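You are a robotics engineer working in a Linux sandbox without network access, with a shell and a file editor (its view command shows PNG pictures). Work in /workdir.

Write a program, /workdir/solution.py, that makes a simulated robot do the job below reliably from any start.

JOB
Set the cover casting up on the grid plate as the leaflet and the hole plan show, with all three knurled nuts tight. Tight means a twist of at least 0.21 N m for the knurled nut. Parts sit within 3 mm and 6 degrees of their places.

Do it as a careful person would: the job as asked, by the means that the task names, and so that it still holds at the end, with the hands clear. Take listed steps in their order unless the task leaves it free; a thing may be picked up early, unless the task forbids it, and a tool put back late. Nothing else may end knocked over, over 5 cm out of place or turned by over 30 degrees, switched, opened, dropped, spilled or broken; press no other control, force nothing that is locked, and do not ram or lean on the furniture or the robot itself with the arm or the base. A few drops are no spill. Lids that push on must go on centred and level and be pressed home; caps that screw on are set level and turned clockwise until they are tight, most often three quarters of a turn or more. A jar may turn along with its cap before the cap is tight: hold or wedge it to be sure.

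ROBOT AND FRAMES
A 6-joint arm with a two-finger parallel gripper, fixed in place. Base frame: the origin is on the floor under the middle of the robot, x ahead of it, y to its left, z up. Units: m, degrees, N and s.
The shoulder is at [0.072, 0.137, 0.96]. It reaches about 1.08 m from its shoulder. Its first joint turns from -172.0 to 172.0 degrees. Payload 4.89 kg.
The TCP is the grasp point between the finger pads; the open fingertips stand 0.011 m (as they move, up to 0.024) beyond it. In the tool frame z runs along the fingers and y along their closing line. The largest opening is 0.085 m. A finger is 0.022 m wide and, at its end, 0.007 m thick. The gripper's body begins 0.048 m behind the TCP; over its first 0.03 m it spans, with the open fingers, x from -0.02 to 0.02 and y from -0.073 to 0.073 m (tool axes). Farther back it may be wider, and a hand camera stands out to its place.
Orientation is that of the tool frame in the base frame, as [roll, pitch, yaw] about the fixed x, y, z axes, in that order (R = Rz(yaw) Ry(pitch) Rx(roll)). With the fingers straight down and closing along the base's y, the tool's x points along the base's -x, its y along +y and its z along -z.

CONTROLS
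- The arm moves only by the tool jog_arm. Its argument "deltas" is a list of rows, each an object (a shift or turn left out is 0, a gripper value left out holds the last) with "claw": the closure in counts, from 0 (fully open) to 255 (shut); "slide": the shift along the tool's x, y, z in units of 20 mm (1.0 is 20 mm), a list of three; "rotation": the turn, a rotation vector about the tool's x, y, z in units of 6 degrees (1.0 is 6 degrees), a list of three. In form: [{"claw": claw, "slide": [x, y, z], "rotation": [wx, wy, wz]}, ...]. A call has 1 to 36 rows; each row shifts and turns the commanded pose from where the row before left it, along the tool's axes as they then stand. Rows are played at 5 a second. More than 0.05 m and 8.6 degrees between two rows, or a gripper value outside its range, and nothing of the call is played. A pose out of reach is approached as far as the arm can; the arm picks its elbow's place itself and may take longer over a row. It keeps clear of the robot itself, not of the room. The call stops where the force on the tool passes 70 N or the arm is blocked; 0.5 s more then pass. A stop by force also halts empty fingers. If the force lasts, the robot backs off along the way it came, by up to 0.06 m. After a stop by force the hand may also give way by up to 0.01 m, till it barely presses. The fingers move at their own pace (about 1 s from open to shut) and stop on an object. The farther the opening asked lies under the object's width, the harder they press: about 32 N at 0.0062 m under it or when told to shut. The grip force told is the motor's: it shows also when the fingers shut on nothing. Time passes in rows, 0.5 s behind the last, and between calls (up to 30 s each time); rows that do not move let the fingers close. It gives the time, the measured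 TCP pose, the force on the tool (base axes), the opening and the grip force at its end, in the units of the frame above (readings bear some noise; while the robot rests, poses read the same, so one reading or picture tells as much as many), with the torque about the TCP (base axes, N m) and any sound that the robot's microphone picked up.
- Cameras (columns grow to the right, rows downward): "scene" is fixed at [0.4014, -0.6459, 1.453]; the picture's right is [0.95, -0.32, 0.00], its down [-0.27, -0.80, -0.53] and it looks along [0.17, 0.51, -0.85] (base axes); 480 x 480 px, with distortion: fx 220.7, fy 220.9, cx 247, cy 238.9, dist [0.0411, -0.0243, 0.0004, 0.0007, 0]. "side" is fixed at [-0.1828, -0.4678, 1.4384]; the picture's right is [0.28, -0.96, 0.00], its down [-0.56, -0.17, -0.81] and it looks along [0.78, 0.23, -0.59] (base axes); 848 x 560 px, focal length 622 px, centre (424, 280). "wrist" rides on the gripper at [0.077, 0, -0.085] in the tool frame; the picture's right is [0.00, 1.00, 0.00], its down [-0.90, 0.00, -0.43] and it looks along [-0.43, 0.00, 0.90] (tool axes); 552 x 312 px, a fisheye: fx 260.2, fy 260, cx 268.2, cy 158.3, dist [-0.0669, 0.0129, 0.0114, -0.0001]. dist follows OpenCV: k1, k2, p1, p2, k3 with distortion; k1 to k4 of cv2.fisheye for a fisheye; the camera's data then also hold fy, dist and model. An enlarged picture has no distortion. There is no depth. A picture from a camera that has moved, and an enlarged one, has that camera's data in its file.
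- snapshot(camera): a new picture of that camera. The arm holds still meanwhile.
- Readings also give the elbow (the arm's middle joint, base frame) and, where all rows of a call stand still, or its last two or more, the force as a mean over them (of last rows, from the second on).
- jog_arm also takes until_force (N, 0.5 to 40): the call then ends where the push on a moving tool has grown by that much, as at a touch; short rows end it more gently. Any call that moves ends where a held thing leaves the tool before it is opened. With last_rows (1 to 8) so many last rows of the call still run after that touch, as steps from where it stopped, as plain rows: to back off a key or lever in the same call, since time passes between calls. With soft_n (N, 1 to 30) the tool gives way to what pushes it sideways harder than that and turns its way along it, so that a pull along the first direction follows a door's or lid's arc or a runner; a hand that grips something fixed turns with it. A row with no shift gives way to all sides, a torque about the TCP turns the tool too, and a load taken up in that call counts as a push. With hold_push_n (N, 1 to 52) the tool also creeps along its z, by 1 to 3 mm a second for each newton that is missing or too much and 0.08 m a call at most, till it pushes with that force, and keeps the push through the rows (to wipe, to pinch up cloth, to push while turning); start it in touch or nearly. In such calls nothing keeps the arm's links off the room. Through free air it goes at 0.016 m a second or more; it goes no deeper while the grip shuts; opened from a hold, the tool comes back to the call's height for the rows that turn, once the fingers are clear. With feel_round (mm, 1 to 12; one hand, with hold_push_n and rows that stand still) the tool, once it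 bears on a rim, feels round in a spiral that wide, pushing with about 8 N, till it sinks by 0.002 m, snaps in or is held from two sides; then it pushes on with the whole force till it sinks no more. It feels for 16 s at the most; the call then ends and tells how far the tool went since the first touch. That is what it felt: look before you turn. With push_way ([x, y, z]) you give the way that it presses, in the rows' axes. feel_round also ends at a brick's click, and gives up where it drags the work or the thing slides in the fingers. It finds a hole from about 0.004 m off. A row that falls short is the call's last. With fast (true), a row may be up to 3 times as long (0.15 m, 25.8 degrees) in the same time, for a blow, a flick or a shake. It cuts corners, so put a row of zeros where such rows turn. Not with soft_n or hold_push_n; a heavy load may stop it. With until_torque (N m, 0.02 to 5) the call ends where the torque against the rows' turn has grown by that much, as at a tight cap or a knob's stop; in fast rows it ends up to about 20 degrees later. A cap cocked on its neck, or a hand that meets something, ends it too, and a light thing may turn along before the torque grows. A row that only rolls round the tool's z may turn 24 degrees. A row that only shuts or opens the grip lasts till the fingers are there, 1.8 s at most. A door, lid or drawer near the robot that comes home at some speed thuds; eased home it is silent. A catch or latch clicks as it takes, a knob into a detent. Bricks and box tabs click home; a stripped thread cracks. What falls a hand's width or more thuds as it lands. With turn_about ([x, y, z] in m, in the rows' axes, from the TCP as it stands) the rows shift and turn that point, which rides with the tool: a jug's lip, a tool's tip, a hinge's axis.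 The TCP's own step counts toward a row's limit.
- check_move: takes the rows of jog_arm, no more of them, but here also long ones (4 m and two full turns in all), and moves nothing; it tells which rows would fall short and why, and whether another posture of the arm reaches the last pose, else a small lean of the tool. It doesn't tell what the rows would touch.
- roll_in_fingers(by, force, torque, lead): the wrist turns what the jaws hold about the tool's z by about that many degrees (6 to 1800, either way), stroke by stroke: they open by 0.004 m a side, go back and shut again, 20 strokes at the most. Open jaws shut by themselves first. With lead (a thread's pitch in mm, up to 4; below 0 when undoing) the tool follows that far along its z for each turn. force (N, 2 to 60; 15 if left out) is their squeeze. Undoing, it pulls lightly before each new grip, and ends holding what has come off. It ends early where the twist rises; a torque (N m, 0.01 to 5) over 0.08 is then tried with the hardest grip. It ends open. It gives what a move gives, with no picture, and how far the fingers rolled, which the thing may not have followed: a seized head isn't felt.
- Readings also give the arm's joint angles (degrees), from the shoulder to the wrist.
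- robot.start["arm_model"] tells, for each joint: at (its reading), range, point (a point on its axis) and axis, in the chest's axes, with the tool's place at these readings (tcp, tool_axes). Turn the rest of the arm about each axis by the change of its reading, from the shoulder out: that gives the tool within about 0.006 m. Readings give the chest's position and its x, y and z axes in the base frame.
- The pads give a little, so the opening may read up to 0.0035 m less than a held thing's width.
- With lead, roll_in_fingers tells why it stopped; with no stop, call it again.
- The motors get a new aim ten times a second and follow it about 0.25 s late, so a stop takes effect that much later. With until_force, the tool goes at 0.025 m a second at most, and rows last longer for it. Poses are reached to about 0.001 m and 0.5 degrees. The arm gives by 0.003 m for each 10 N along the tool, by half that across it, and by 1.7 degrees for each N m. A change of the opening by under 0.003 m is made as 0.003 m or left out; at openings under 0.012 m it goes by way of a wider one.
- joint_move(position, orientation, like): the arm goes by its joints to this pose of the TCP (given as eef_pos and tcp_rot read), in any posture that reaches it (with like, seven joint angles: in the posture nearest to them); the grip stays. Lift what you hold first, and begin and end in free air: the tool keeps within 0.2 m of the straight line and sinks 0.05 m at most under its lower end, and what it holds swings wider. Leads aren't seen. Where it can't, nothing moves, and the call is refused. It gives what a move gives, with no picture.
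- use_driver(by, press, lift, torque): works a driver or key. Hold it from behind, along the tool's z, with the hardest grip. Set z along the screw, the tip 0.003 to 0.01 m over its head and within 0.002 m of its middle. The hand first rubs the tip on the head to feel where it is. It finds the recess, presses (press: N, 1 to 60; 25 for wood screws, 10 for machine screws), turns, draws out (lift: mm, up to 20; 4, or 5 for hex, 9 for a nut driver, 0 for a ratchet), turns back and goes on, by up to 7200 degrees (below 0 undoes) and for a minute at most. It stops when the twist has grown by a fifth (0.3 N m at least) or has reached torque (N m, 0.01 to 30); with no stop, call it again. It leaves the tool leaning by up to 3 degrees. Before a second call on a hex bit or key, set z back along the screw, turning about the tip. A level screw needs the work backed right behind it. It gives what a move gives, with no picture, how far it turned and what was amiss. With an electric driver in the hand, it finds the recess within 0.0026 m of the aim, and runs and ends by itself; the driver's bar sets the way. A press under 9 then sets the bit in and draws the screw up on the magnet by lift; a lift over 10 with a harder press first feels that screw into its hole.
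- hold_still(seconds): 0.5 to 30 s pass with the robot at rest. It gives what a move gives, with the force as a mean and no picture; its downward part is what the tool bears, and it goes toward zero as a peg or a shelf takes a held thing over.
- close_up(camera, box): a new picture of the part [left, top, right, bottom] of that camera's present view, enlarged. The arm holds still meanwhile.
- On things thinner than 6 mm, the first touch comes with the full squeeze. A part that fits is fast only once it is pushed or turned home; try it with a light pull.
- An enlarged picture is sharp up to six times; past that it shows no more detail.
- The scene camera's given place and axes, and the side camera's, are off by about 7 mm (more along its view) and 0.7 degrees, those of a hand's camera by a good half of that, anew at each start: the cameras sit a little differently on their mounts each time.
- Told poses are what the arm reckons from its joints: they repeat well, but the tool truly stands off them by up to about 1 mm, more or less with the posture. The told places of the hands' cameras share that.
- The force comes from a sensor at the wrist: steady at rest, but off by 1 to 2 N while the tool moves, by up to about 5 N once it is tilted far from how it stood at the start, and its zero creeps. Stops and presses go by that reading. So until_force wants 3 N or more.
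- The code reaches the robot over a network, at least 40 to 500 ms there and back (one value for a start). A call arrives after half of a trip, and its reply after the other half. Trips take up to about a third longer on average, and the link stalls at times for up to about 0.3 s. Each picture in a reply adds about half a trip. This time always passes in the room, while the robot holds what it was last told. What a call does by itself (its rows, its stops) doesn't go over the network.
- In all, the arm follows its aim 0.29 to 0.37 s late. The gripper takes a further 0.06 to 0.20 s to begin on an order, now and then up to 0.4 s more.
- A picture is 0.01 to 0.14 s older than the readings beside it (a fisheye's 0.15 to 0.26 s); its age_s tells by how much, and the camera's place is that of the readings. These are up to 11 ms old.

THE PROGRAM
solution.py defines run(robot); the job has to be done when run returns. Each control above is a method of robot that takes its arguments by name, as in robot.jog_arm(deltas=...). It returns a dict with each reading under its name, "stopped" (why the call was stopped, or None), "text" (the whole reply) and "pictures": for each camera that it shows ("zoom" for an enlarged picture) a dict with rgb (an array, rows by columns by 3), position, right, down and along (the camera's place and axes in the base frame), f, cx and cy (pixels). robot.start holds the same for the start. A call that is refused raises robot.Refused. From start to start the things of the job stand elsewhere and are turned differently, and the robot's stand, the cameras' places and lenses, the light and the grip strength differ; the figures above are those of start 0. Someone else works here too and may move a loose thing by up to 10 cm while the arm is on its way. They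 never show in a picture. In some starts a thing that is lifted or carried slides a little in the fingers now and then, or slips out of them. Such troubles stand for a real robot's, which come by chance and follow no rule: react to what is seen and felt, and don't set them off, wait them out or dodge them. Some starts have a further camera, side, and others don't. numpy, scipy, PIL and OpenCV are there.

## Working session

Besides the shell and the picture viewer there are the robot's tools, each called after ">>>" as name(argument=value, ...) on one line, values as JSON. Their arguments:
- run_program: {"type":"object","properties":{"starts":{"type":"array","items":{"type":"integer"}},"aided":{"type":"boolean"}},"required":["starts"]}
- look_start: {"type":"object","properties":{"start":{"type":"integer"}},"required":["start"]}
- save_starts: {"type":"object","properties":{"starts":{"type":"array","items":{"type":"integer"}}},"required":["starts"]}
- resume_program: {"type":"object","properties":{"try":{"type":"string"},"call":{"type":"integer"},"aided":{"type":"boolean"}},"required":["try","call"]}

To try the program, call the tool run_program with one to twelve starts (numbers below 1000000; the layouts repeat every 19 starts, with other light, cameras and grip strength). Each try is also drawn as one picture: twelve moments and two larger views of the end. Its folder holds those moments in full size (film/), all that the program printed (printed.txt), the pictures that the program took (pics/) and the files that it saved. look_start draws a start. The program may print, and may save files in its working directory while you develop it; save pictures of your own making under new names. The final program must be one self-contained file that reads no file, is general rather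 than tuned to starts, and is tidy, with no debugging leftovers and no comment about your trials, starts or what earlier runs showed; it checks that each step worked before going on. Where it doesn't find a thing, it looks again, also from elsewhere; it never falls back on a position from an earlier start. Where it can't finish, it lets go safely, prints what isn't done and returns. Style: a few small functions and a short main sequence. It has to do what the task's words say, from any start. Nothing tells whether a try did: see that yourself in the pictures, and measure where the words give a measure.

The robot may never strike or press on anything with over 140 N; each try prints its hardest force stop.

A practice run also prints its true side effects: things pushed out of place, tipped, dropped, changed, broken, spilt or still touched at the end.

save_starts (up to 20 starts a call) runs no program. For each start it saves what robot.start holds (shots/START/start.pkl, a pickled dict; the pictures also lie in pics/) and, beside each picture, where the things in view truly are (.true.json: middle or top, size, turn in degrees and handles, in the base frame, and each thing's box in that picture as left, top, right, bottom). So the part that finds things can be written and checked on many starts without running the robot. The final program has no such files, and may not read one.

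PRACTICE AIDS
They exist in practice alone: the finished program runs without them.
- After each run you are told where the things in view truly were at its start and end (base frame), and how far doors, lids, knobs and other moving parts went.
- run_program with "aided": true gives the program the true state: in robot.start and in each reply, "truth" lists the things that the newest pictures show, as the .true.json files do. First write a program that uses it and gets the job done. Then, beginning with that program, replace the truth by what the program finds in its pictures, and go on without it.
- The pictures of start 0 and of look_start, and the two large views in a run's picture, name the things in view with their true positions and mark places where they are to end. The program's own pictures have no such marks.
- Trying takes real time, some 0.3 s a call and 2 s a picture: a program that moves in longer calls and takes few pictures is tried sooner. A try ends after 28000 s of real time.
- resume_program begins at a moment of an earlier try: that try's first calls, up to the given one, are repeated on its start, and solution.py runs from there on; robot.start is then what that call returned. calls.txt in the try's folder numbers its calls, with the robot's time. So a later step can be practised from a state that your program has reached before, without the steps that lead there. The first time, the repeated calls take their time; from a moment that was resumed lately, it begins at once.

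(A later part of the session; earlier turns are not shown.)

>>> run_program(starts=[0], aided=true)

```text
start 0: the program ran to its end; ended at 10 s after 14 calls; force stops 0; side effects: none; picture: runs/002_start0/film.png
truly, at the start (base frame, m): rest button middle [1.013, 0.101, 0.756], turned 73.0 degrees; rest button middle [0.822, -0.103, 0.764], turned 54.0 degrees; rest button middle [0.554, -0.146, 0.756], turned 54.0 degrees; bullet dowel middle [0.736, 0.01, 0.763], turned -23.0 degrees; bullet dowel middle [1.076, 0.06, 0.763], turned -23.0 degrees; heel post middle [0.972, -0.133, 0.764], turned 125.0 degrees; heel post middle [1.044, -0.08, 0.764], turned 104.0 degrees; heel post middle [0.766, 0.095, 0.764], turned 72.0 degrees; probe ball post middle [0.797, -0.034, 0.766], turned -121.0 degrees; cover casting middle [0.417, -0.587, 0.756], turned 29.0 degrees; strap clamp middle [0.497, -0.409, 0.746], turned -69.0 degrees; thick washer middle [0.361, -0.353, 0.755], turned -135.0 degrees; strap clamp middle [0.493, -0.246, 0.746], turned 132.0 degrees; thick washer middle [0.396, -0.389, 0.755], turned -134.0 degrees; strap clamp middle [0.512, -0.519, 0.746], turned -35.0 degrees; thick washer middle [0.432, -0.424, 0.755], turned -135.0 degrees
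truly, at the end (base frame, m): rest button middle [1.013, 0.101, 0.756], turned 73.0 degrees; rest button middle [0.822, -0.103, 0.764], turned 54.0 degrees; rest button middle [0.554, -0.146, 0.756], turned 54.0 degrees; bullet dowel middle [0.736, 0.01, 0.763], turned -23.0 degrees; bullet dowel middle [1.076, 0.06, 0.763], turned -23.0 degrees; heel post middle [0.972, -0.133, 0.764], turned 125.0 degrees; heel post middle [1.044, -0.08, 0.764], turned 104.0 degrees; heel post middle [0.766, 0.095, 0.764], turned 72.0 degrees; probe ball post middle [0.797, -0.034, 0.766], turned -121.0 degrees; cover casting middle [0.417, -0.587, 0.756], turned 29.0 degrees; strap clamp middle [0.497, -0.409, 0.746], turned -69.0 degrees; thick washer middle [0.361, -0.353, 0.755], turned -135.0 degrees; strap clamp middle [0.493, -0.246, 0.746], turned 132.0 degrees; thick washer middle [0.396, -0.389, 0.755], turned -134.0 degrees; strap clamp middle [0.512, -0.519, 0.746], turned -35.0 degrees; thick washer middle [0.432, -0.424, 0.755], turned -135.0 degrees
.6, 0.0, 58.9, 103.5, 90.2, 35.3], 'elbow': [0.3552, -0.043, 1.2629], 'chest position': [0.0, 0.0, 0.9599], 'chest axes': [[1.0, 0.0, 0.0], [0.0, 1.0, 0.0], [0.0, 0.0, 1.0]], 'truth': [{'name': 'rest button', 'centre': [1.013, 0.101, 0.756], 'size': [0.02, 0.02, 0.032], 'yaw': 73.0, 'tilt': 0, 'foot_top_z': [0.74, 0.772]}, {'name': 'rest button', 'centre': [0.822, -0.103, 0.764], 'size': [0.02, 0.02, 0.032], 'yaw': 54.0, 'tilt': 0, 'foot_top_z': [0.748, 0.78]}, {'name': 'rest button', 'centre': [0.554, -0.146, 0.756], 'size': [0.02, 0.02, 0.032], 'yaw': 54.0, 'tilt': 0, 'foot_top_z': [0.74, 0.772]}, {'name': 'bullet dowel', 'centre': [0.736, 0.01, 0.763], 'size': [0.018, 0.018, 0.047], 'yaw': -23.0, 'tilt': 0, 'foot_top_z':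 [0.74, 0.787]}, {'name': 'bullet dowel', 'centre': [1.076, 0.06, 0.763], 'size': [0.018, 0.018, 0.047], 'yaw': -23.0, 'tilt': 0, 'foot_top_z': [0.74, 0.787]}, {'name': 'heel post', 'centre': [0.972, -0.133, 0.764], 'size': [0.018, 0.018, 0.048], 'yaw': 125.0, 'tilt': 0, 'foot_top_z': [0.74, 0.788]}, {'name': 'heel post', 'centre': [1.044, -0.08, 0.764], 'size': [0.018, 0.018, 0.048], 'yaw': 104.0, 'tilt': 0, 'foot_top_z': [0.74, 0.788]}, {'name': 'heel post', 'centre': [0.766, 0.095, 0.764], 'size': [0.018, 0.018, 0.048], 'yaw': 72.0, 'tilt': 0, 'foot_top_z': [0.74, 0.788]}, {'name': 'probe ball post', 'centre': [0.797, -0.034, 0.766], 'size': [0.018, 0.018, 0.053], 'yaw': -121.0, 'tilt': 0, 'foot_top_z': [0.74, 0.793]}, {'name': 'cover casting', 'centre': [0.417, -0.587, 0.756], 'size': [0.106, 0.106, 0.032], 'yaw': 29.0, 'tilt': 0, 'foot_top_z': [0.74, 0.772]}, {'name': 'strap clamp', 'centre': [0.497, -0.409, 0.746], 'size': [0.098, 0.022, 0.012], 'yaw': -69.0, 'tilt': 0, 'foot_top_z': [0.74, 0.752]}, {'name': 'thick washer', 'centre': [0.361, -0.353, 0.755], 'size': [0.024, 0.024, 0.007], 'yaw': -135.0, 'tilt': 0, 'foot_top_z': [0.752, 0.759]}, {'name': 'strap clamp', 'centre': [0.493, -0.246, 0.746], 'size': [0.098, 0.022, 0.012], 'yaw': 132.0, 'tilt': 0, 'foot_top_z': [0.74, 0.752]}, {'name': 'thick washer', 'centre': [0.396, -0.389, 0.755], 'size': [0.024, 0.024, 0.007], 'yaw': -134.0, 'tilt': 0, 'foot_top_z': [0.752, 0.759]}, {'name': 'strap clamp', 'centre': [0.512, -0.519, 0.746], 'size': [0.098, 0.022, 0.012], 'yaw': -35.0, 'tilt': 0, 'foot_top_z': [0.74, 0.752]}, {'name': 'thick washer', 'centre': [0.432, -0.424, 0.755], 'size': [0.024, 0.024, 0.007], 'yaw': -135.0, 'tilt': 0, 'foot_top_z': [0.752, 0.759]}], 'pictures': {}}
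```

View /workdir/v/all.png

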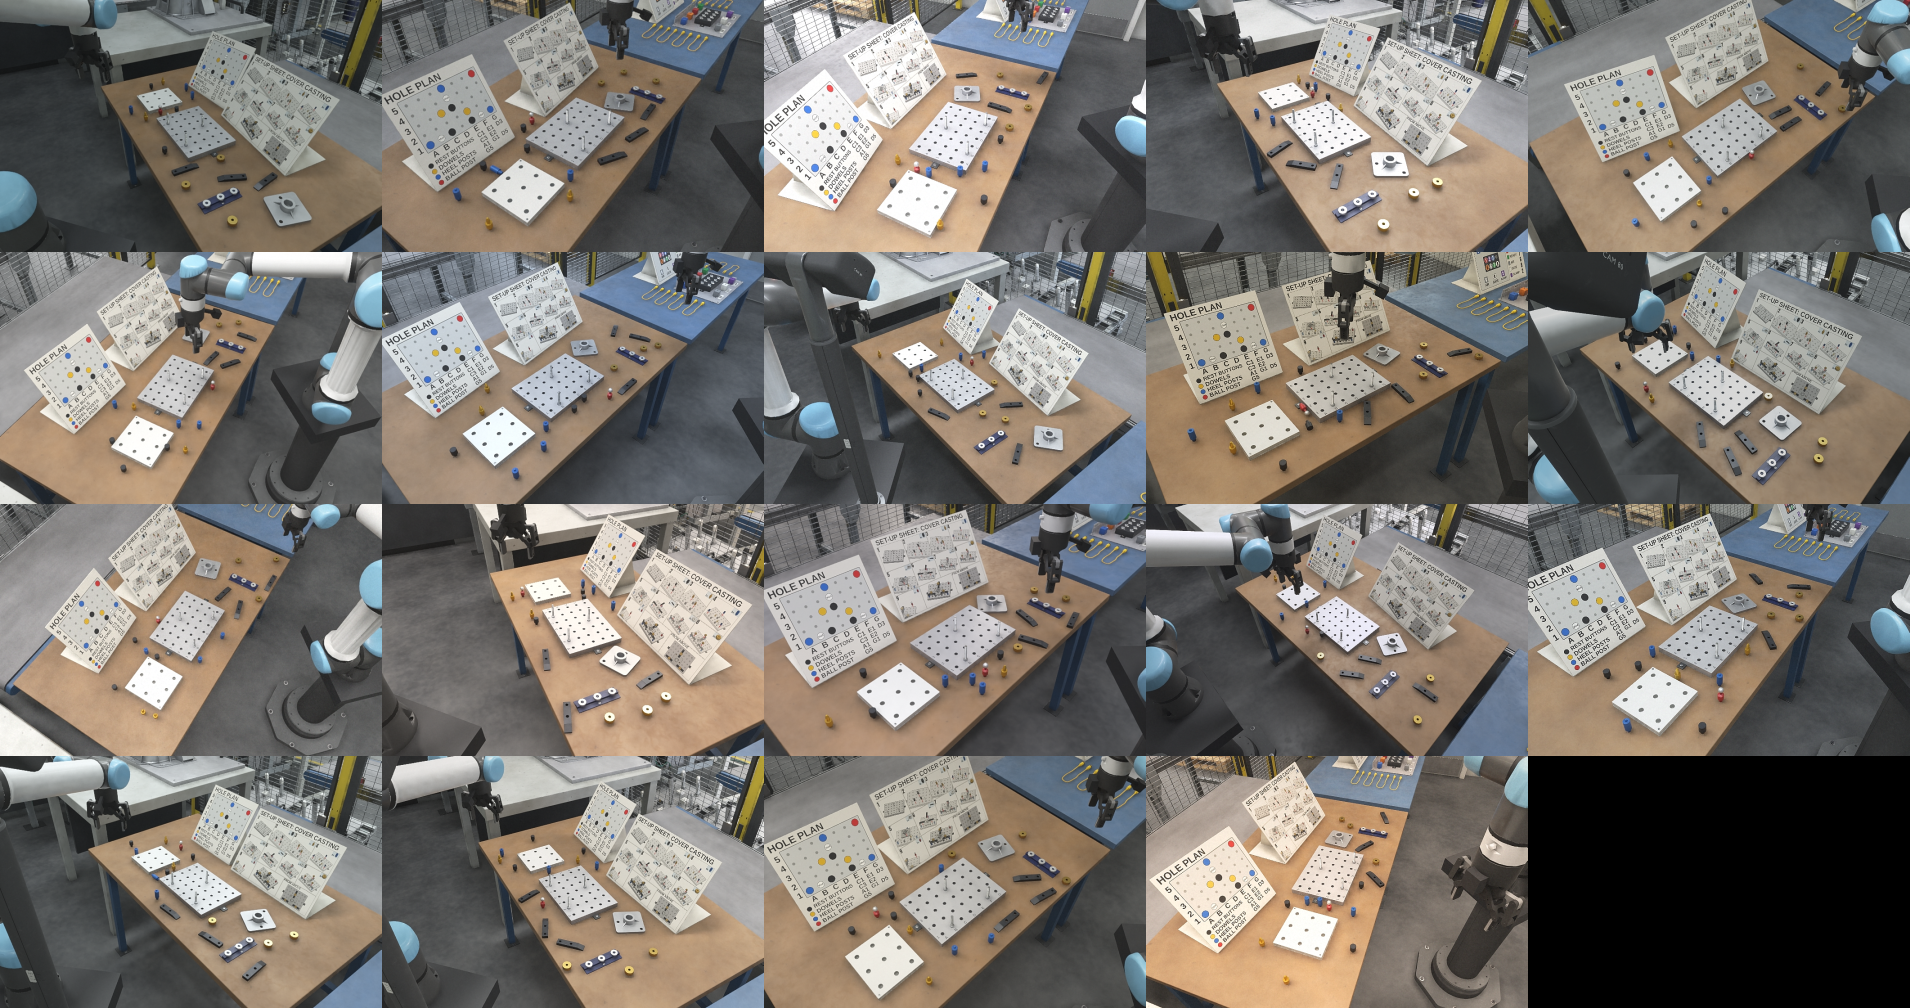

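```bash
cd /workdir/runs/002_start0; ls . pics; cat calls.txt | cut -c1-200; cut -c1-700 printed.txt | grep -v "^\[{'name" | head -120
```

```text
.:
calls.txt
film
film.png
pics
printed.txt
solution.py

pics:
000_scene.json
000_scene.png
000_side.json
000_side.png
000_wrist.json
000_wrist.png
001_zoom.json
001_zoom.png
002_zoom.json
002_zoom.png
004_wrist.json
004_wrist.png
005_zoom.json
005_zoom.png
006_zoom.json
006_zoom.png
007_zoom.json
007_zoom.png
008_zoom.json
008_zoom.png
011_zoom.json
011_zoom.png
013_zoom.json
013_zoom.png
1 0.1 s close_up
2 0.2 s close_up
3 2.8 s jog_arm
4 2.9 s snapshot
5 2.9 s close_up
6 3.0 s close_up
7 3.1 s close_up
8 3.2 s close_up
9 5.6 s jog_arm
10 5.6 s close_up
11 9.0 s jog_arm
12 9.1 s close_up
13 9.2 s check_move
14 10.2 s hold_still
/workdir/runs/002_start0 ['Refused', 'start']
--- zoom 1.0555188655853271 2.04 times; it has an f, cx and cy of its own
{'zoom': {'position': array([-0.1828, -0.4678,  1.4384]), 'right': array([ 0.285 , -0.9585,  0.    ]), 'down': array([-0.563 , -0.1674, -0.8094]), 'along': array([ 0.7758,  0.2307, -0.5873]), 'f': 1267.7, 'cx': 14.7, 'cy': 325.8, 'age_s': 0.018, 'rgb': (560, 848, 3)}}
--- zoom 0.6686661243438721 3.50 times; it has an f, cx and cy of its own
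{'zoom': {'position': array([-0.1828, -0.4678,  1.4384]), 'right': array([ 0.285 , -0.9585,  0.    ]), 'down': array([-0.563 , -0.1674, -0.8094]), 'along': array([ 0.7758,  0.2307, -0.5873]), 'f': 2178.9, 'cx': -122.0, 'cy': 175.0, 'age_s': 0.028, 'rgb': (560, 848, 3)}}
--- go [0.68, -0.2, 0.98] 0.8809974193572998
t: 2.8
eef_pos: [0.6798, -0.2008, 0.9794]
tcp_rot: [180.0, 0.1, 135.0]
wrist_force: [-0.1, 0.0, 0.2]
torque: [-0.02, -0.01, 0.01]
gripper_width: 0.0851
grip_force: 0.1
joint angles: [-29.8, 23.2, 0.0, 86.1, 109.3, 90.0, 15.2]
elbow: [0.208, -0.0771, 1.3512]
joints allow a turn about the tool's z of: [160.0, -190.0]
chest position: [0.0, 0.0, 0.9599]
chest axes: [[1.0, -0.0001, 0.0], [0.0001, 1.0, 0.0], [0.0, 0.0, 1.0]] ['stopped', 'text', 't', 'eef_pos', 'tcp_rot', 'wrist_force', 'torque', 'gripper_width', 'grip_force', 'joint angles', 'elbow', "joints allow a turn about the tool's z of", 'chest position', 'chest axes', 'truth', 'pictures'] []
taken ['stopped', 'text', 'taken', 'truth', 'pictures'] ['wrist']
--- zoom 0.7182343006134033 1.49 times; it has an f, cx and cy of its own
{'zoom': {'position': array([ 0.625 , -0.1472,  1.0643]), 'right': array([ 7.064e-01,  7.078e-01, -7.000e-04]), 'down': array([ 0.6391, -0.6375,  0.4303]), 'along': array([ 0.3042, -0.3044, -0.9027]), 'f': 386.6, 'cx': 271.1, 'cy': 271.3, 'age_s': 0.212, 'rgb': (552, 552, 3)}}
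--- zoom 0.6827700138092041 0.49 times; it has an f, cx and cy of its own
{'zoom': {'position': array([ 0.625 , -0.1471,  1.0643]), 'right': array([ 0.7064,  0.7078, -0.0011]), 'down': array([ 0.6393, -0.6372,  0.4304]), 'along': array([ 0.304 , -0.3047, -0.9026]), 'f': 128.7, 'cx': 275.8, 'cy': 275.8, 'age_s': 0.202, 'rgb': (552, 552, 3)}}
--- zoom 0.6175715923309326 6.76 times; it has an f, cx and cy of its own
{'zoom': {'position': array([ 0.625 , -0.147 ,  1.0643]), 'right': array([ 0.7063,  0.7079, -0.0014]), 'down': array([ 0.6394, -0.6371,  0.4304]), 'along': array([ 0.3039, -0.3048, -0.9026]), 'f': 1758.7, 'cx': 263.0, 'cy': 263.5, 'age_s': 0.192, 'rgb': (552, 552, 3)}}
--- zoom 0.6820919513702393 0.49 times; it has an f, cx and cy of its own
{'zoom': {'position': array([ 0.625 , -0.147 ,  1.0643]), 'right': array([ 0.7062,  0.708 , -0.0015]), 'down': array([ 0.6395, -0.637 ,  0.4305]), 'along': array([ 0.3039, -0.3049, -0.9026]), 'f': 128.7, 'cx': 275.8, 'cy': 275.8, 'age_s': 0.215, 'rgb': (552, 552, 3)}}
--- go [0.45, -0.42, 0.93] 0.752737283706665
t: 5.6
eef_pos: [0.4498, -0.4195, 0.9297]
tcp_rot: [179.9, 0.0, 135.0]
wrist_force: [-0.3, -0.5, -0.1]
torque: [0.07, -0.02, 0.0]
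gripper_width: 0.0851
grip_force: 0.2
joint angles: [-60.6, 16.1, 0.0, 104.0, 120.1, 89.9, -15.7]
elbow: [0.124, -0.099, 1.3678]
joints allow a turn about the tool's z of: [190.0, -160.0]
chest position: [0.0, 0.0, 0.9599]
chest axes: [[1.0, -0.0001, 0.0], [0.0001, 1.0, 0.0], [0.0, 0.0, 1.0]] ['stopped', 'text', 't', 'eef_pos', 'tcp_rot', 'wrist_force', 'torque', 'gripper_width', 'grip_force', 'joint angles', 'elbow', "joints allow a turn about the tool's z of", 'chest position', 'chest axes', 'truth', 'pictures'] []
--- zoom 1.0221145153045654 1.03 times; it has an f, cx and cy of its own
{'zoom': {'position': array([ 0.3954, -0.3661,  1.0149]), 'right': array([0.7059, 0.7083, 0.0013]), 'down': array([ 0.6391, -0.6378,  0.4298]), 'along': array([ 0.3052, -0.3026, -0.903 ]), 'f': 267.8, 'cx': 258.8, 'cy': 331.8, 'age_s': 0.191, 'rgb': (552, 552, 3)}}
--- go [0.85, -0.0, 0.93] 1.0699670314788818
t: 9.0
eef_pos: [0.8509, -0.0003, 0.929]
tcp_rot: [-179.7, 0.1, 135.0]
wrist_force: [-0.5, -0.6, 0.2]
torque: [0.09, -0.1, -0.01]
gripper_width: 0.0851
grip_force: 0.0
joint angles: [-9.7, 44.7, 0.0, 58.7, 103.3, 90.3, 35.3]
elbow: [0.356, -0.0428, 1.2619]
joints allow a turn about the tool's z of: [140.0, -210.0]
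chest position: [0.0, 0.0001, 0.9599]
chest axes: [[1.0, 0.0002, 0.0], [-0.0002, 1.0, 0.0], [0.0, 0.0, 1.0]] ['stopped', 'text', 't', 'eef_pos', 'tcp_rot', 'wrist_force', 'torque', 'gripper_width', 'grip_force', 'joint angles', 'elbow', "joints allow a turn about the tool's z of", 'chest position', 'chest axes', 'truth', 'pictures'] []
--- zoom 0.8288309574127197 1.03 times; it has an f, cx and cy of its own
{'zoom': {'position': array([0.7965, 0.0536, 1.0139]), 'right': array([ 0.706 ,  0.7082, -0.0041]), 'down': array([ 0.6404, -0.636 ,  0.4305]), 'along': array([ 0.3023, -0.3066, -0.9026]), 'f': 267.8, 'cx': 258.8, 'cy': 331.8, 'age_s': 0.191, 'rgb': (552, 552, 3)}}
would fall short: row 1 (row 1: joint 3 at its end (1 is at the shoulder); short by 0.255 m and 0.0 degrees; no clear posture reaches the last pose from here)
{'stopped': None, 'text': 't: 10.2\neef_pos: [0.8509, -0.0003, 0.9292]\ntcp_rot: [-179.9, 0.1, 135.0]\nwrist_force: [-0.2, -0.6, 0.1]\nmean force: [-0.2, -0.6, 0.18]\ntorque: [0.08, -0.06, 0.0]\ngripper_width: 0.0851\ngrip_force: 0.0\njoint angles: [-9.7, 44.6, 0.0, 58.9, 103.5, 90.2, 35.3]\nelbow: [0.3552, -0.043, 1.2629]\nchest position: [0.0, 0.0, 0.9599]\nchest axes: [[1.0, 0.0, 0.0], [0.0, 1.0, 0.0], [0.0, 0.0, 1.0]]', 't': 10.2, 'eef_pos': [0.8509, -0.0003, 0.9292], 'tcp_rot': [-179.9, 0.1, 135.0], 'wrist_force': [-0.2, -0.6, 0.1], 'mean force': [-0.2, -0.6, 0.18], 'torque': [0.08, -0.06, 0.0], 'gripper_width': 0.0851, 'grip_force': 0.0, 'joint angles': [-9.7, 44.6, 0.0, 58.9, 103.5, 9
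```

View /workdir/runs/002_start0/pics/002_zoom.png

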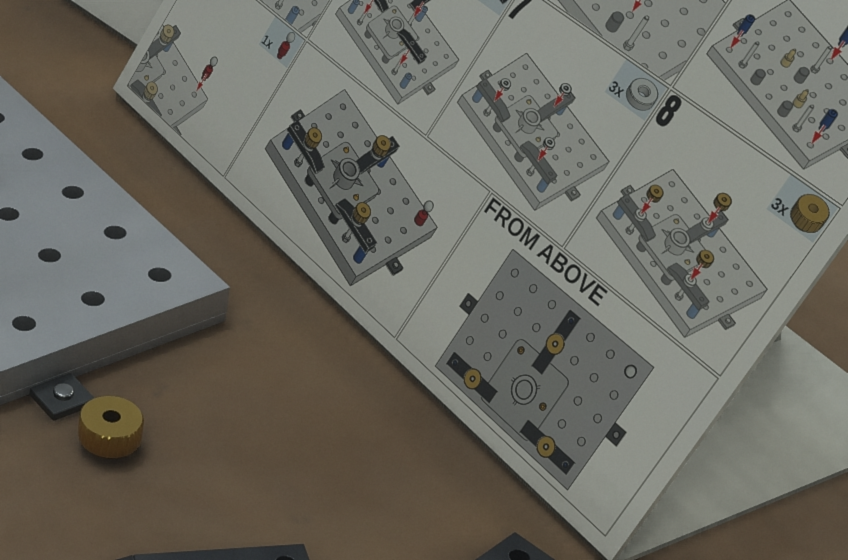

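```bash
cd /workdir/runs/002_start0/pics; python3 -c "
import cv2, numpy as np
a=[cv2.imread(f) for f in ['005_zoom.png','006_zoom.png','007_zoom.png','011_zoom.png','013_zoom.png']]
w=cv2.imread('004_wrist.png'); b=np.zeros_like(a[0]); b[:312]=w
a=[b]+a
cv2.imwrite('/workdir/v/a.png',np.vstack([np.hstack(a[:3]),np.hstack(a[3:])]))"
```

```text
(no output)
```

View /workdir/v/a.png

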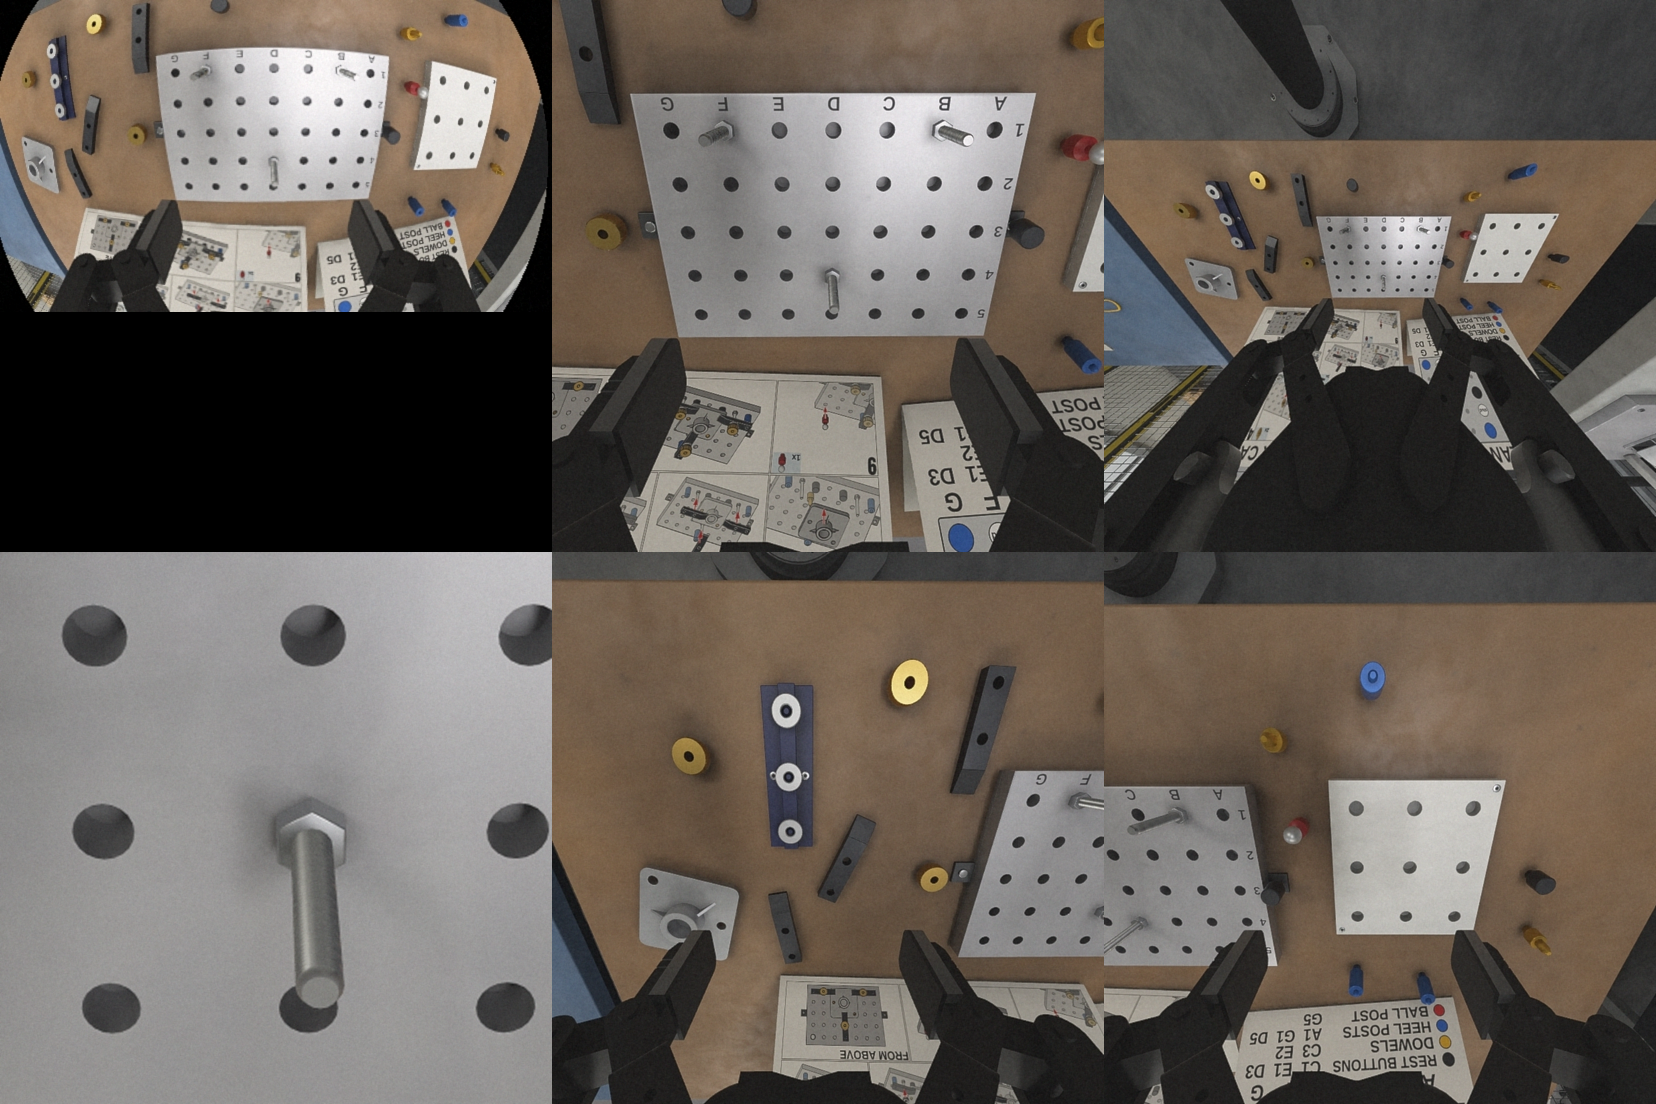

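```bash
cd /workdir; cat > solution.py <<'EOF'
import numpy as np, time, os, cv2
from scipy.spatial.transform import Rotation as Rot

def pose(r):
    return np.array(r["eef_pos"]), Rot.from_euler("xyz", r["tcp_rot"], degrees=True).as_matrix()

def rows_to(p0, R0, p1, R1, step=0.045, turn=8.0):
    w = Rot.from_matrix(R0.T @ R1).as_rotvec()
    n = int(max(1, np.ceil(np.linalg.norm(p1-p0)/step), np.ceil(np.degrees(np.linalg.norm(w))/turn)))
    rows=[]; R=R0
    for i in range(n):
        rows.append({"slide": list(R.T@(p1-p0)/n/0.02), "rotation": list(np.degrees(w)/n/6)})
        R = R@Rot.from_rotvec(w/n).as_matrix()
    return rows

def down(yaw):
    return Rot.from_euler("xyz",[180,0,180+yaw],degrees=True).as_matrix()

def run(robot):
    r = robot.start
    def go(p, R):
        nonlocal r
        r = robot.jog_arm(deltas=rows_to(*pose(r), np.array(p), R))
    def zoom(cam, box, name):
        z = robot.close_up(camera=cam, box=box)["pictures"]["zoom"]
        cv2.imwrite(name+".png", z["rgb"][...,::-1])
    zoom("side",[330,0,530,200],"grip")
    go([0.35,-0.3,1.1], down(0))
    for i,(x,y) in enumerate([(300,70),(420,40),(300,160),(420,130)]):
        zoom("side",[x,y,x+141,y+93],f"leaf{i}")
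    zoom("side",[320,320,461,413],"p0")
    zoom("side",[80,300,221,393],"p1")
    zoom("side",[470,190,611,283],"p2")
    zoom("side",[560,190,701,283],"p3")
    zoom("side",[470,260,611,353],"p4")
    zoom("side",[80,380,221,473],"p5")
EOF
```

```text
(no output)
```

>>> run_program(starts=[8])

```text
start 8: the program ran to its end; ended at 5 s after 12 calls; force stops 0; side effects: none; picture: runs/003_start8/film.png
truly, at the start (base frame, m): rest button middle [0.731, 0.145, 0.756], turned -146.0 degrees; rest button middle [0.7, -0.019, 0.75], turned 30.0 degrees; rest button middle [0.786, -0.272, 0.756], turned 36.0 degrees; bullet dowel middle [0.883, 0.112, 0.763], turned -171.0 degrees; bullet dowel middle [0.954, -0.054, 0.763], turned 84.0 degrees; heel post middle [0.902, -0.146, 0.764], turned 20.0 degrees; heel post middle [0.611, -0.056, 0.764], turned 146.0 degrees; heel post middle [1.016, 0.085, 0.764], turned -63.0 degrees; probe ball post middle [0.728, -0.083, 0.749], turned -155.0 degrees; cover casting middle [0.504, -0.436, 0.756], turned -122.0 degrees; strap clamp middle [0.203, -0.497, 0.746], turned -155.0 degrees; thick washer middle [0.29, -0.353, 0.755], turned -135.0 degrees; strap clamp middle [0.422, -0.216, 0.746], turned -52.0 degrees; thick washer middle [0.325, -0.389, 0.755], turned -135.0 degrees; strap clamp middle [0.53, -0.103, 0.746], turned -84.0 degrees; thick washer middle [0.361, -0.424, 0.755], turned -135.0 degrees
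truly, at the end (base frame, m): rest button middle [0.731, 0.145, 0.756], turned -146.0 degrees; rest button middle [0.7, -0.019, 0.75], turned 30.0 degrees; rest button middle [0.786, -0.272, 0.756], turned 36.0 degrees; bullet dowel middle [0.883, 0.112, 0.763], turned -171.0 degrees; bullet dowel middle [0.954, -0.054, 0.763], turned 84.0 degrees; heel post middle [0.902, -0.146, 0.764], turned 20.0 degrees; heel post middle [0.611, -0.056, 0.764], turned 146.0 degrees; heel post middle [1.016, 0.085, 0.764], turned -63.0 degrees; probe ball post middle [0.728, -0.083, 0.749], turned -155.0 degrees; cover casting middle [0.504, -0.436, 0.756], turned -122.0 degrees; strap clamp middle [0.203, -0.497, 0.746], turned -155.0 degrees; thick washer middle [0.29, -0.353, 0.755], turned -135.0 degrees; strap clamp middle [0.422, -0.216, 0.746], turned -52.0 degrees; thick washer middle [0.325, -0.389, 0.755], turned -135.0 degrees; strap clamp middle [0.53, -0.103, 0.746], turned -84.0 degrees; thick washer middle [0.361, -0.424, 0.755], turned -135.0 degrees
```

```bash
cd /workdir/runs/003_start8; ls; python3 -c "
import cv2, numpy as np
a=[cv2.imread(f'leaf{i}.png') for i in range(4)]
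cv2.imwrite('/workdir/v/a.png',np.vstack([np.hstack(a[:2]),np.hstack(a[2:])]))
a=[cv2.imread(f+'.png') for f in ['grip','p0','p1','p2','p3','p4']]
a=[cv2.resize(x,None,fx=.75,fy=.75,interpolation=cv2.INTER_AREA) for x in a]
cv2.imwrite('/workdir/v/b.png',np.vstack([np.hstack(a[:3]),np.hstack(a[3:])]))
"
```

```text
calls.txt
film
film.png
grip.png
leaf0.png
leaf1.png
leaf2.png
leaf3.png
p0.png
p1.png
p2.png
p3.png
p4.png
p5.png
pics
printed.txt
solution.py
```

View /workdir/v/a.png

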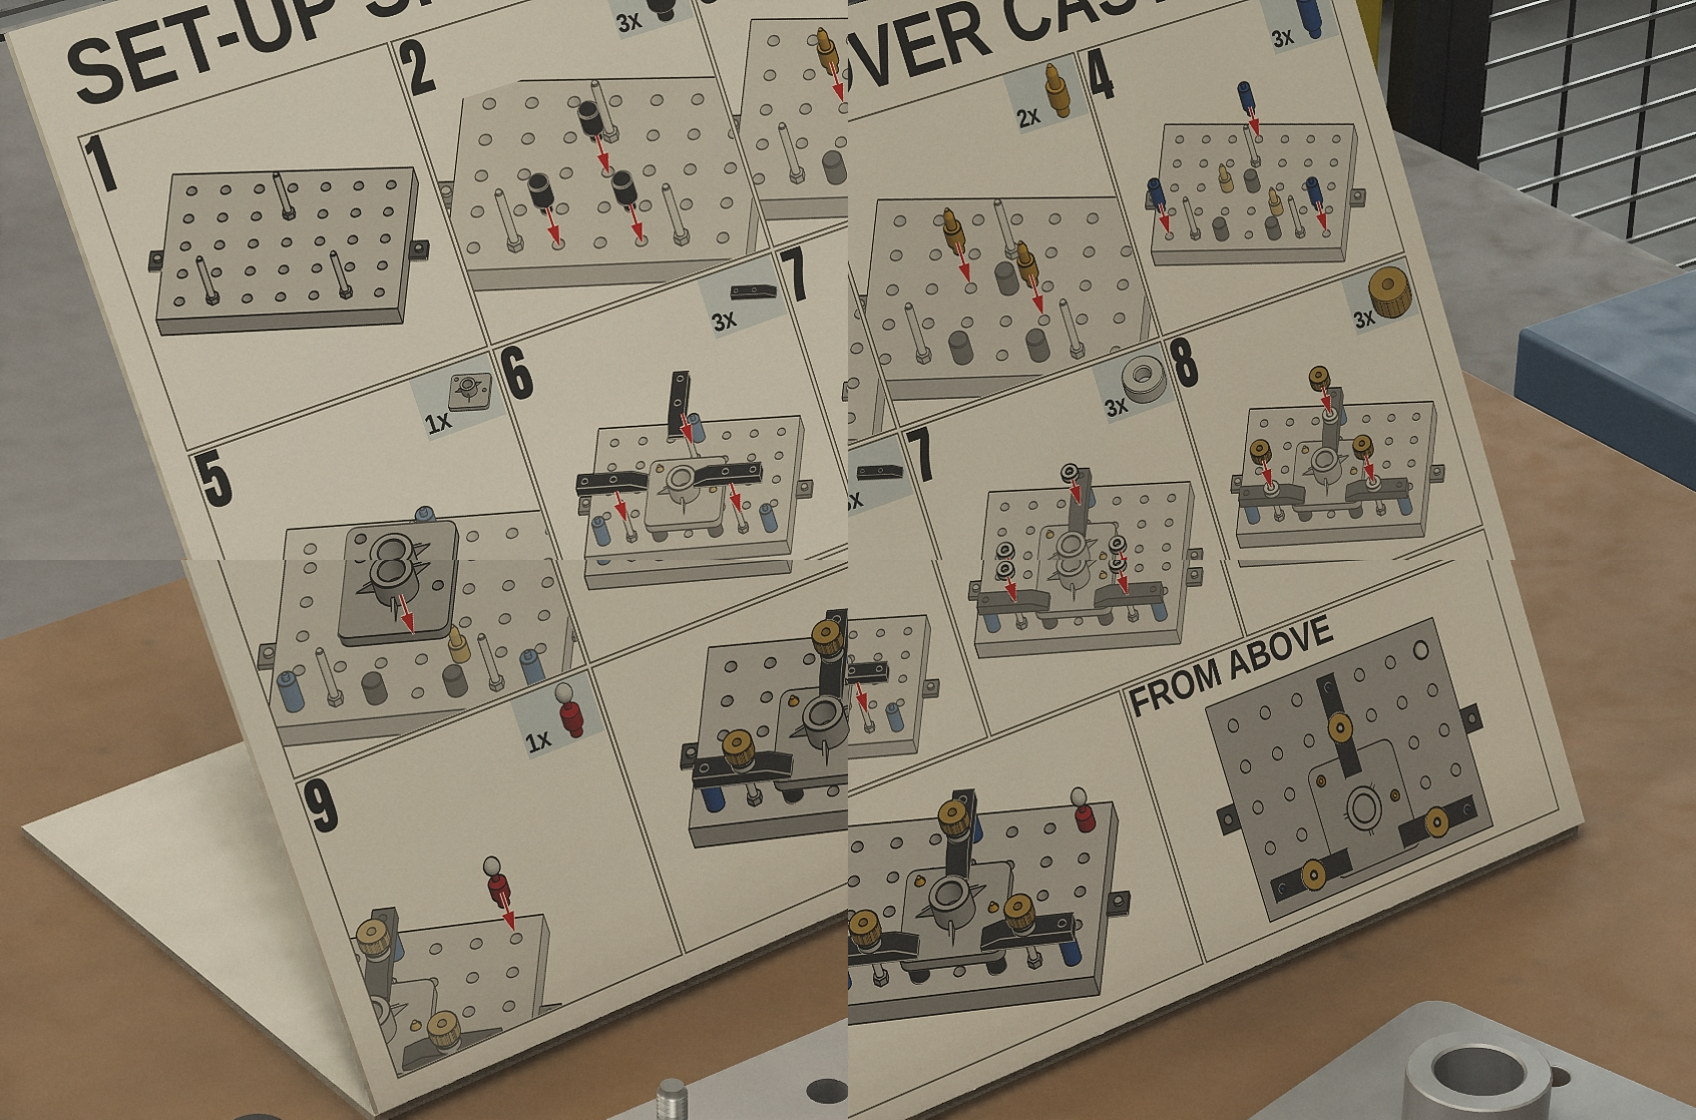

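View /workdir/v/b.png

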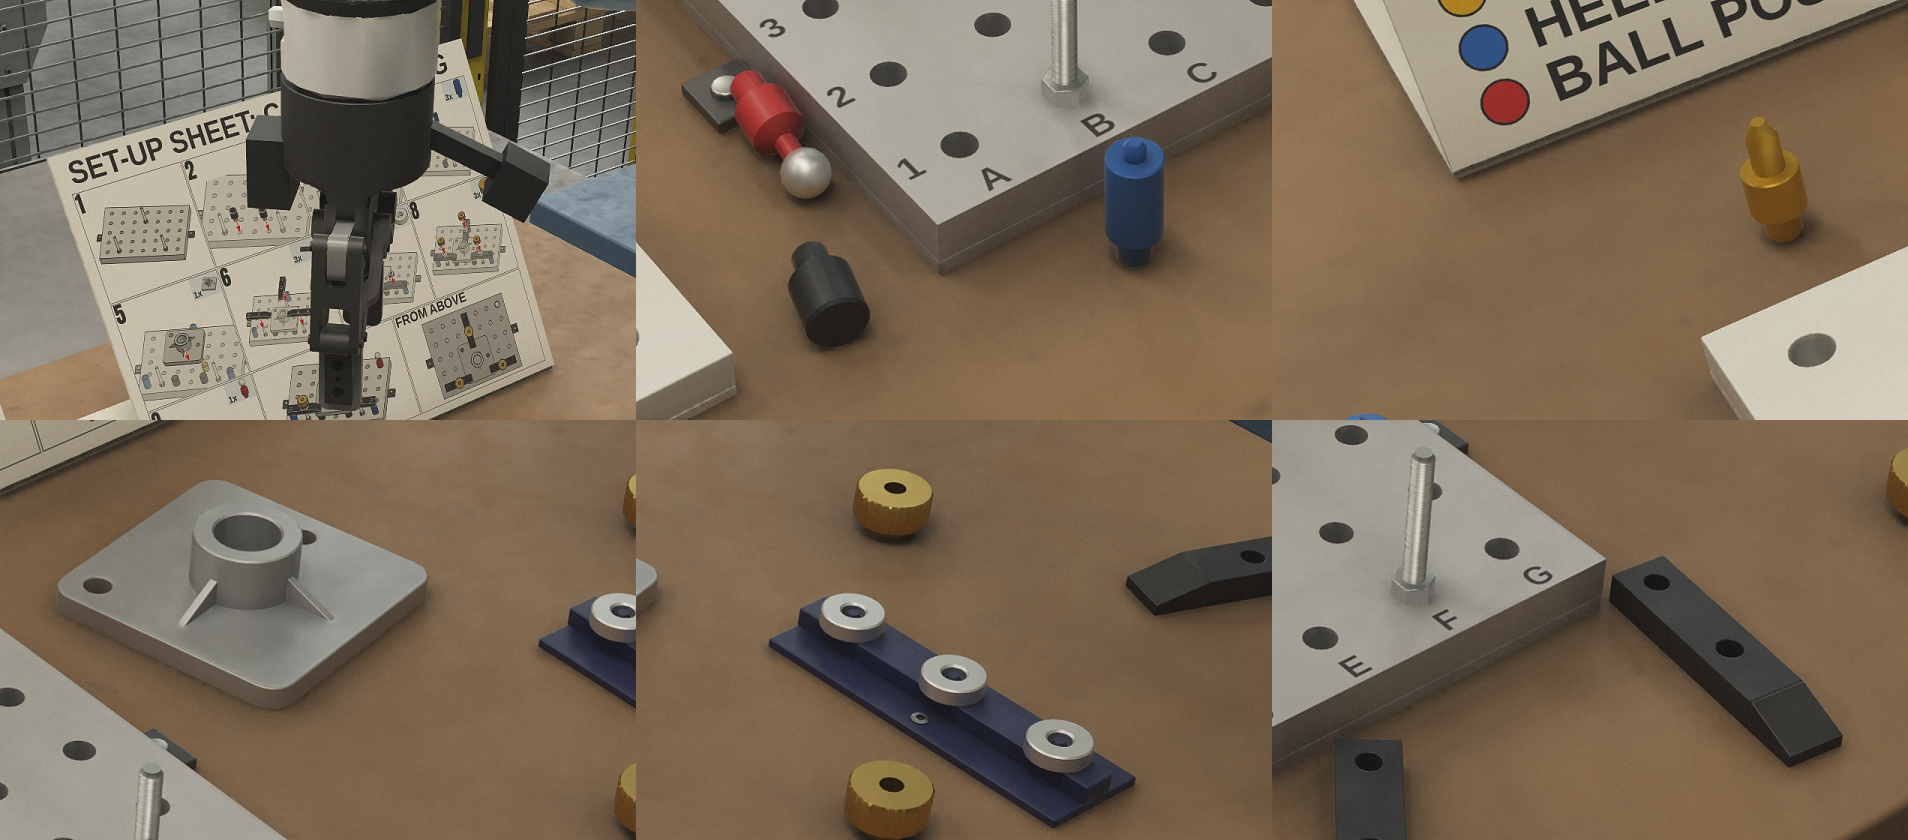

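```bash
mkdir -p /workdir/dev; cd /workdir; cat > dev/base0.py <<'EOF'
import numpy as np, cv2, pickle, json
from scipy.spatial.transform import Rotation as Rot

def rot(v): return Rot.from_rotvec(v).as_matrix()
def down(yaw, lean=0, side=0):
    return Rot.from_euler("xyz",[180,0,180+yaw],degrees=True).as_matrix()@rot(np.radians([0,lean,0]))@rot(np.radians([side,0,0]))
class Arm:
    def __init__(s, robot):
        s.robot=robot; s.r=robot.start; s.w=robot.start["pictures"]["wrist"]; s.log=[]
    @property
    def p(s): return np.array(s.r["eef_pos"])
    @property
    def R(s): return Rot.from_euler("xyz", s.r["tcp_rot"], degrees=True).as_matrix()
    def rows(s,p1,R1,step=0.045,turn=8.0,claw=None):
        p0,R0=s.p,s.R; p1=np.array(p1,float)
        w = Rot.from_matrix(R0.T @ R1).as_rotvec()
        n = int(max(1, np.ceil(np.linalg.norm(p1-p0)/step), np.ceil(np.degrees(np.linalg.norm(w))/turn)))
        rows=[]; R=R0
        for i in range(n):
            rows.append({"slide": list(R.T@(p1-p0)/n/0.02), "rotation": list(np.degrees(w)/n/6)})
            R = R@rot(w/n)
        if claw is not None: rows[0]["claw"]=claw
        return rows
    def go(s,p,R=None,settle=2,step=0.045,claw=None,**kw):
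        R=s.R if R is None else R
        s.r=s.robot.jog_arm(deltas=s.rows(p,R,step,claw=claw)+[{"slide":[0,0,0]}]*settle,**kw)
        return s.r
    def claw(s,c):
        s.r=s.robot.jog_arm(deltas=[{"claw":c}]); return s.r
    def show(s,tag=""):
        r=s.r; print(tag,r["t"],r["eef_pos"],r["tcp_rot"],r["wrist_force"],r["torque"],r["gripper_width"],r["grip_force"],r["stopped"])
    def zoom(s,box,tag,cam="wrist"):
        z=s.robot.close_up(camera=cam,box=[int(b) for b in box])["pictures"]["zoom"]
        z["tag"]=tag; z["r"]={k:v for k,v in s.r.items() if k not in("pictures","text")}
        s.log.append(z); return z
    def at(s,point,radius,tag):
        d=np.array(point)-(s.p+s.R@[0.077,0,-0.085]); d=s.R.T@d
        c=np.array([d[1],-.903*d[0]-.43*d[2],-.43*d[0]+.903*d[2]])
        th=np.arctan2(np.hypot(c[0],c[1]),c[2]); u=c[:2]/np.hypot(c[0],c[1])*260*th*(1-.067*th*th)+[268.2,158.3]
        h=260*radius/np.linalg.norm(d)
        return s.zoom([max(0,u[0]-h),max(0,u[1]-h),min(552,u[0]+h),min(312,u[1]+h)],tag)
    def aim(s,point,dist,R,**kw):
        """camera axis through point"""
        return s.go(np.array(point)-dist*R@[-.43,0,.903]-R@[0.077,0,-0.085],R,**kw)
    def save(s): pickle.dump(s.log,open("log.pkl","wb"))
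EOF
cat > solution.py <<'EOF'
import sys; sys.path.insert(0,'/workdir/dev')
from base0 import *
def run(robot):
    a=Arm(robot)
    C=np.array([0.69,-0.2,0.76])
    for c in range(0,256,32): pass
    a.go([0.62,-0.15,1.05],down(-45))
    for yaw,lean,side,d in [(-45,0,0,.26),(-135,0,0,.26),(45,0,0,.26),(-45,20,0,.26),(-45,-20,0,.28),(-45,0,25,.26),(-45,0,-25,.26),(-45,0,0,.35),(-45,0,0,.22)]:
        a.aim(C,d,down(yaw,lean,side)); a.show((yaw,lean,side))
        a.at(C,.13,"plate")
    a.go([0.55,-0.1,1.0],down(-45))
    T={"casting":[0.417,-0.587,0.756],"clamp":[0.493,-0.246,0.746],"washer":[0.361,-0.353,0.755],"nut":[0.421,-0.282,0.75],"button":[0.554,-0.146,0.756],"heel":[0.766,0.095,0.764],"dowel":[0.736,0.01,0.763],"ball":[0.797,-0.034,0.766]}
    for k,p in T.items():
        p=np.array(p); rad={"casting":.08,"clamp":.06}.get(k,.035)
        a.aim(p,.22,down(-45,25)); a.at(p,rad,k)
        a.aim(p,.24,down(-45,-35)); a.at(p,rad,k); a.show(k)
        a.aim(p,.24,down(-45,25))
    a.go([0.5,0.0,1.0],down(-45))
    for c in [0,64,128,160,192,224,255]:
        a.claw(c); a.show(c); a.zoom([148,72,388,312],f"claw{c}")
    for yaw in (16,106):
        for c in (0,150):
            a.claw(c); a.go([0.35,-0.3,0.95],down(yaw)); a.zoom([250,150,650,520],f"hand{yaw}_{c}",cam="side")
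    a.save()
    for box in ([-20,-30,100,90],[200,250,300,350]):
        try:
            z=a.zoom(box,"x"); print(z["f"],z["cx"],z["cy"])
        except robot.Refused as e: print(e)
EOF
python3 - <<'EOF'
import numpy as np, json
from scipy.spatial.transform import Rotation as Rot
import sys; sys.path.insert(0,'/workdir/dev')
from base0 import *
for l in (25,-35): print(l, down(-45,l)@[-.43,0,.903], down(-45,l)[:,2])
j=json.load(open('/workdir/runs/002_start0/pics/005_zoom.json'))
def pl(j,u,v,z):
    d=np.array(j['right'])*(u-j['cx'])/j['f']+np.array(j['down'])*(v-j['cy'])/j['f']+j['along']; return j['position']+d*(z-j['position'][2])/d[2]
print([pl(j,u-552,v,.76) for u,v in [(671,130),(994,130),(832,232),(701,314),(961,313)]])
j=json.load(open('/workdir/runs/002_start0/pics/011_zoom.json'))
print(pl(j,909-552,682-552,.758))
EOF
```

```text
25 [ 0.00571912 -0.00571912 -1.00012178] [-0.29883624  0.29883624 -0.90630779]
-35 [ 0.61530657 -0.61530657 -0.49305643] [ 0.40557979 -0.40557979 -0.81915204]
[array([ 0.56547046, -0.24766705,  0.76      ]), array([ 0.73488719, -0.07789204,  0.76      ]), array([ 0.70714505, -0.21899423,  0.76      ]), array([ 0.67898908, -0.36017086,  0.76      ]), array([ 0.84708097, -0.1900777 ,  0.76      ])]
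[ 0.41267237 -0.27440428  0.758     ]
```

```bash
cd /workdir; sed -i 's/C=np.array(\[0.69,-0.2,0.76\])/C=np.array([0.707,-0.219,0.76])/; s/"nut":\[0.421,-0.282,0.75\]/"nut":[0.4127,-0.2744,0.75]/' solution.py
```

```text
(no output)
```

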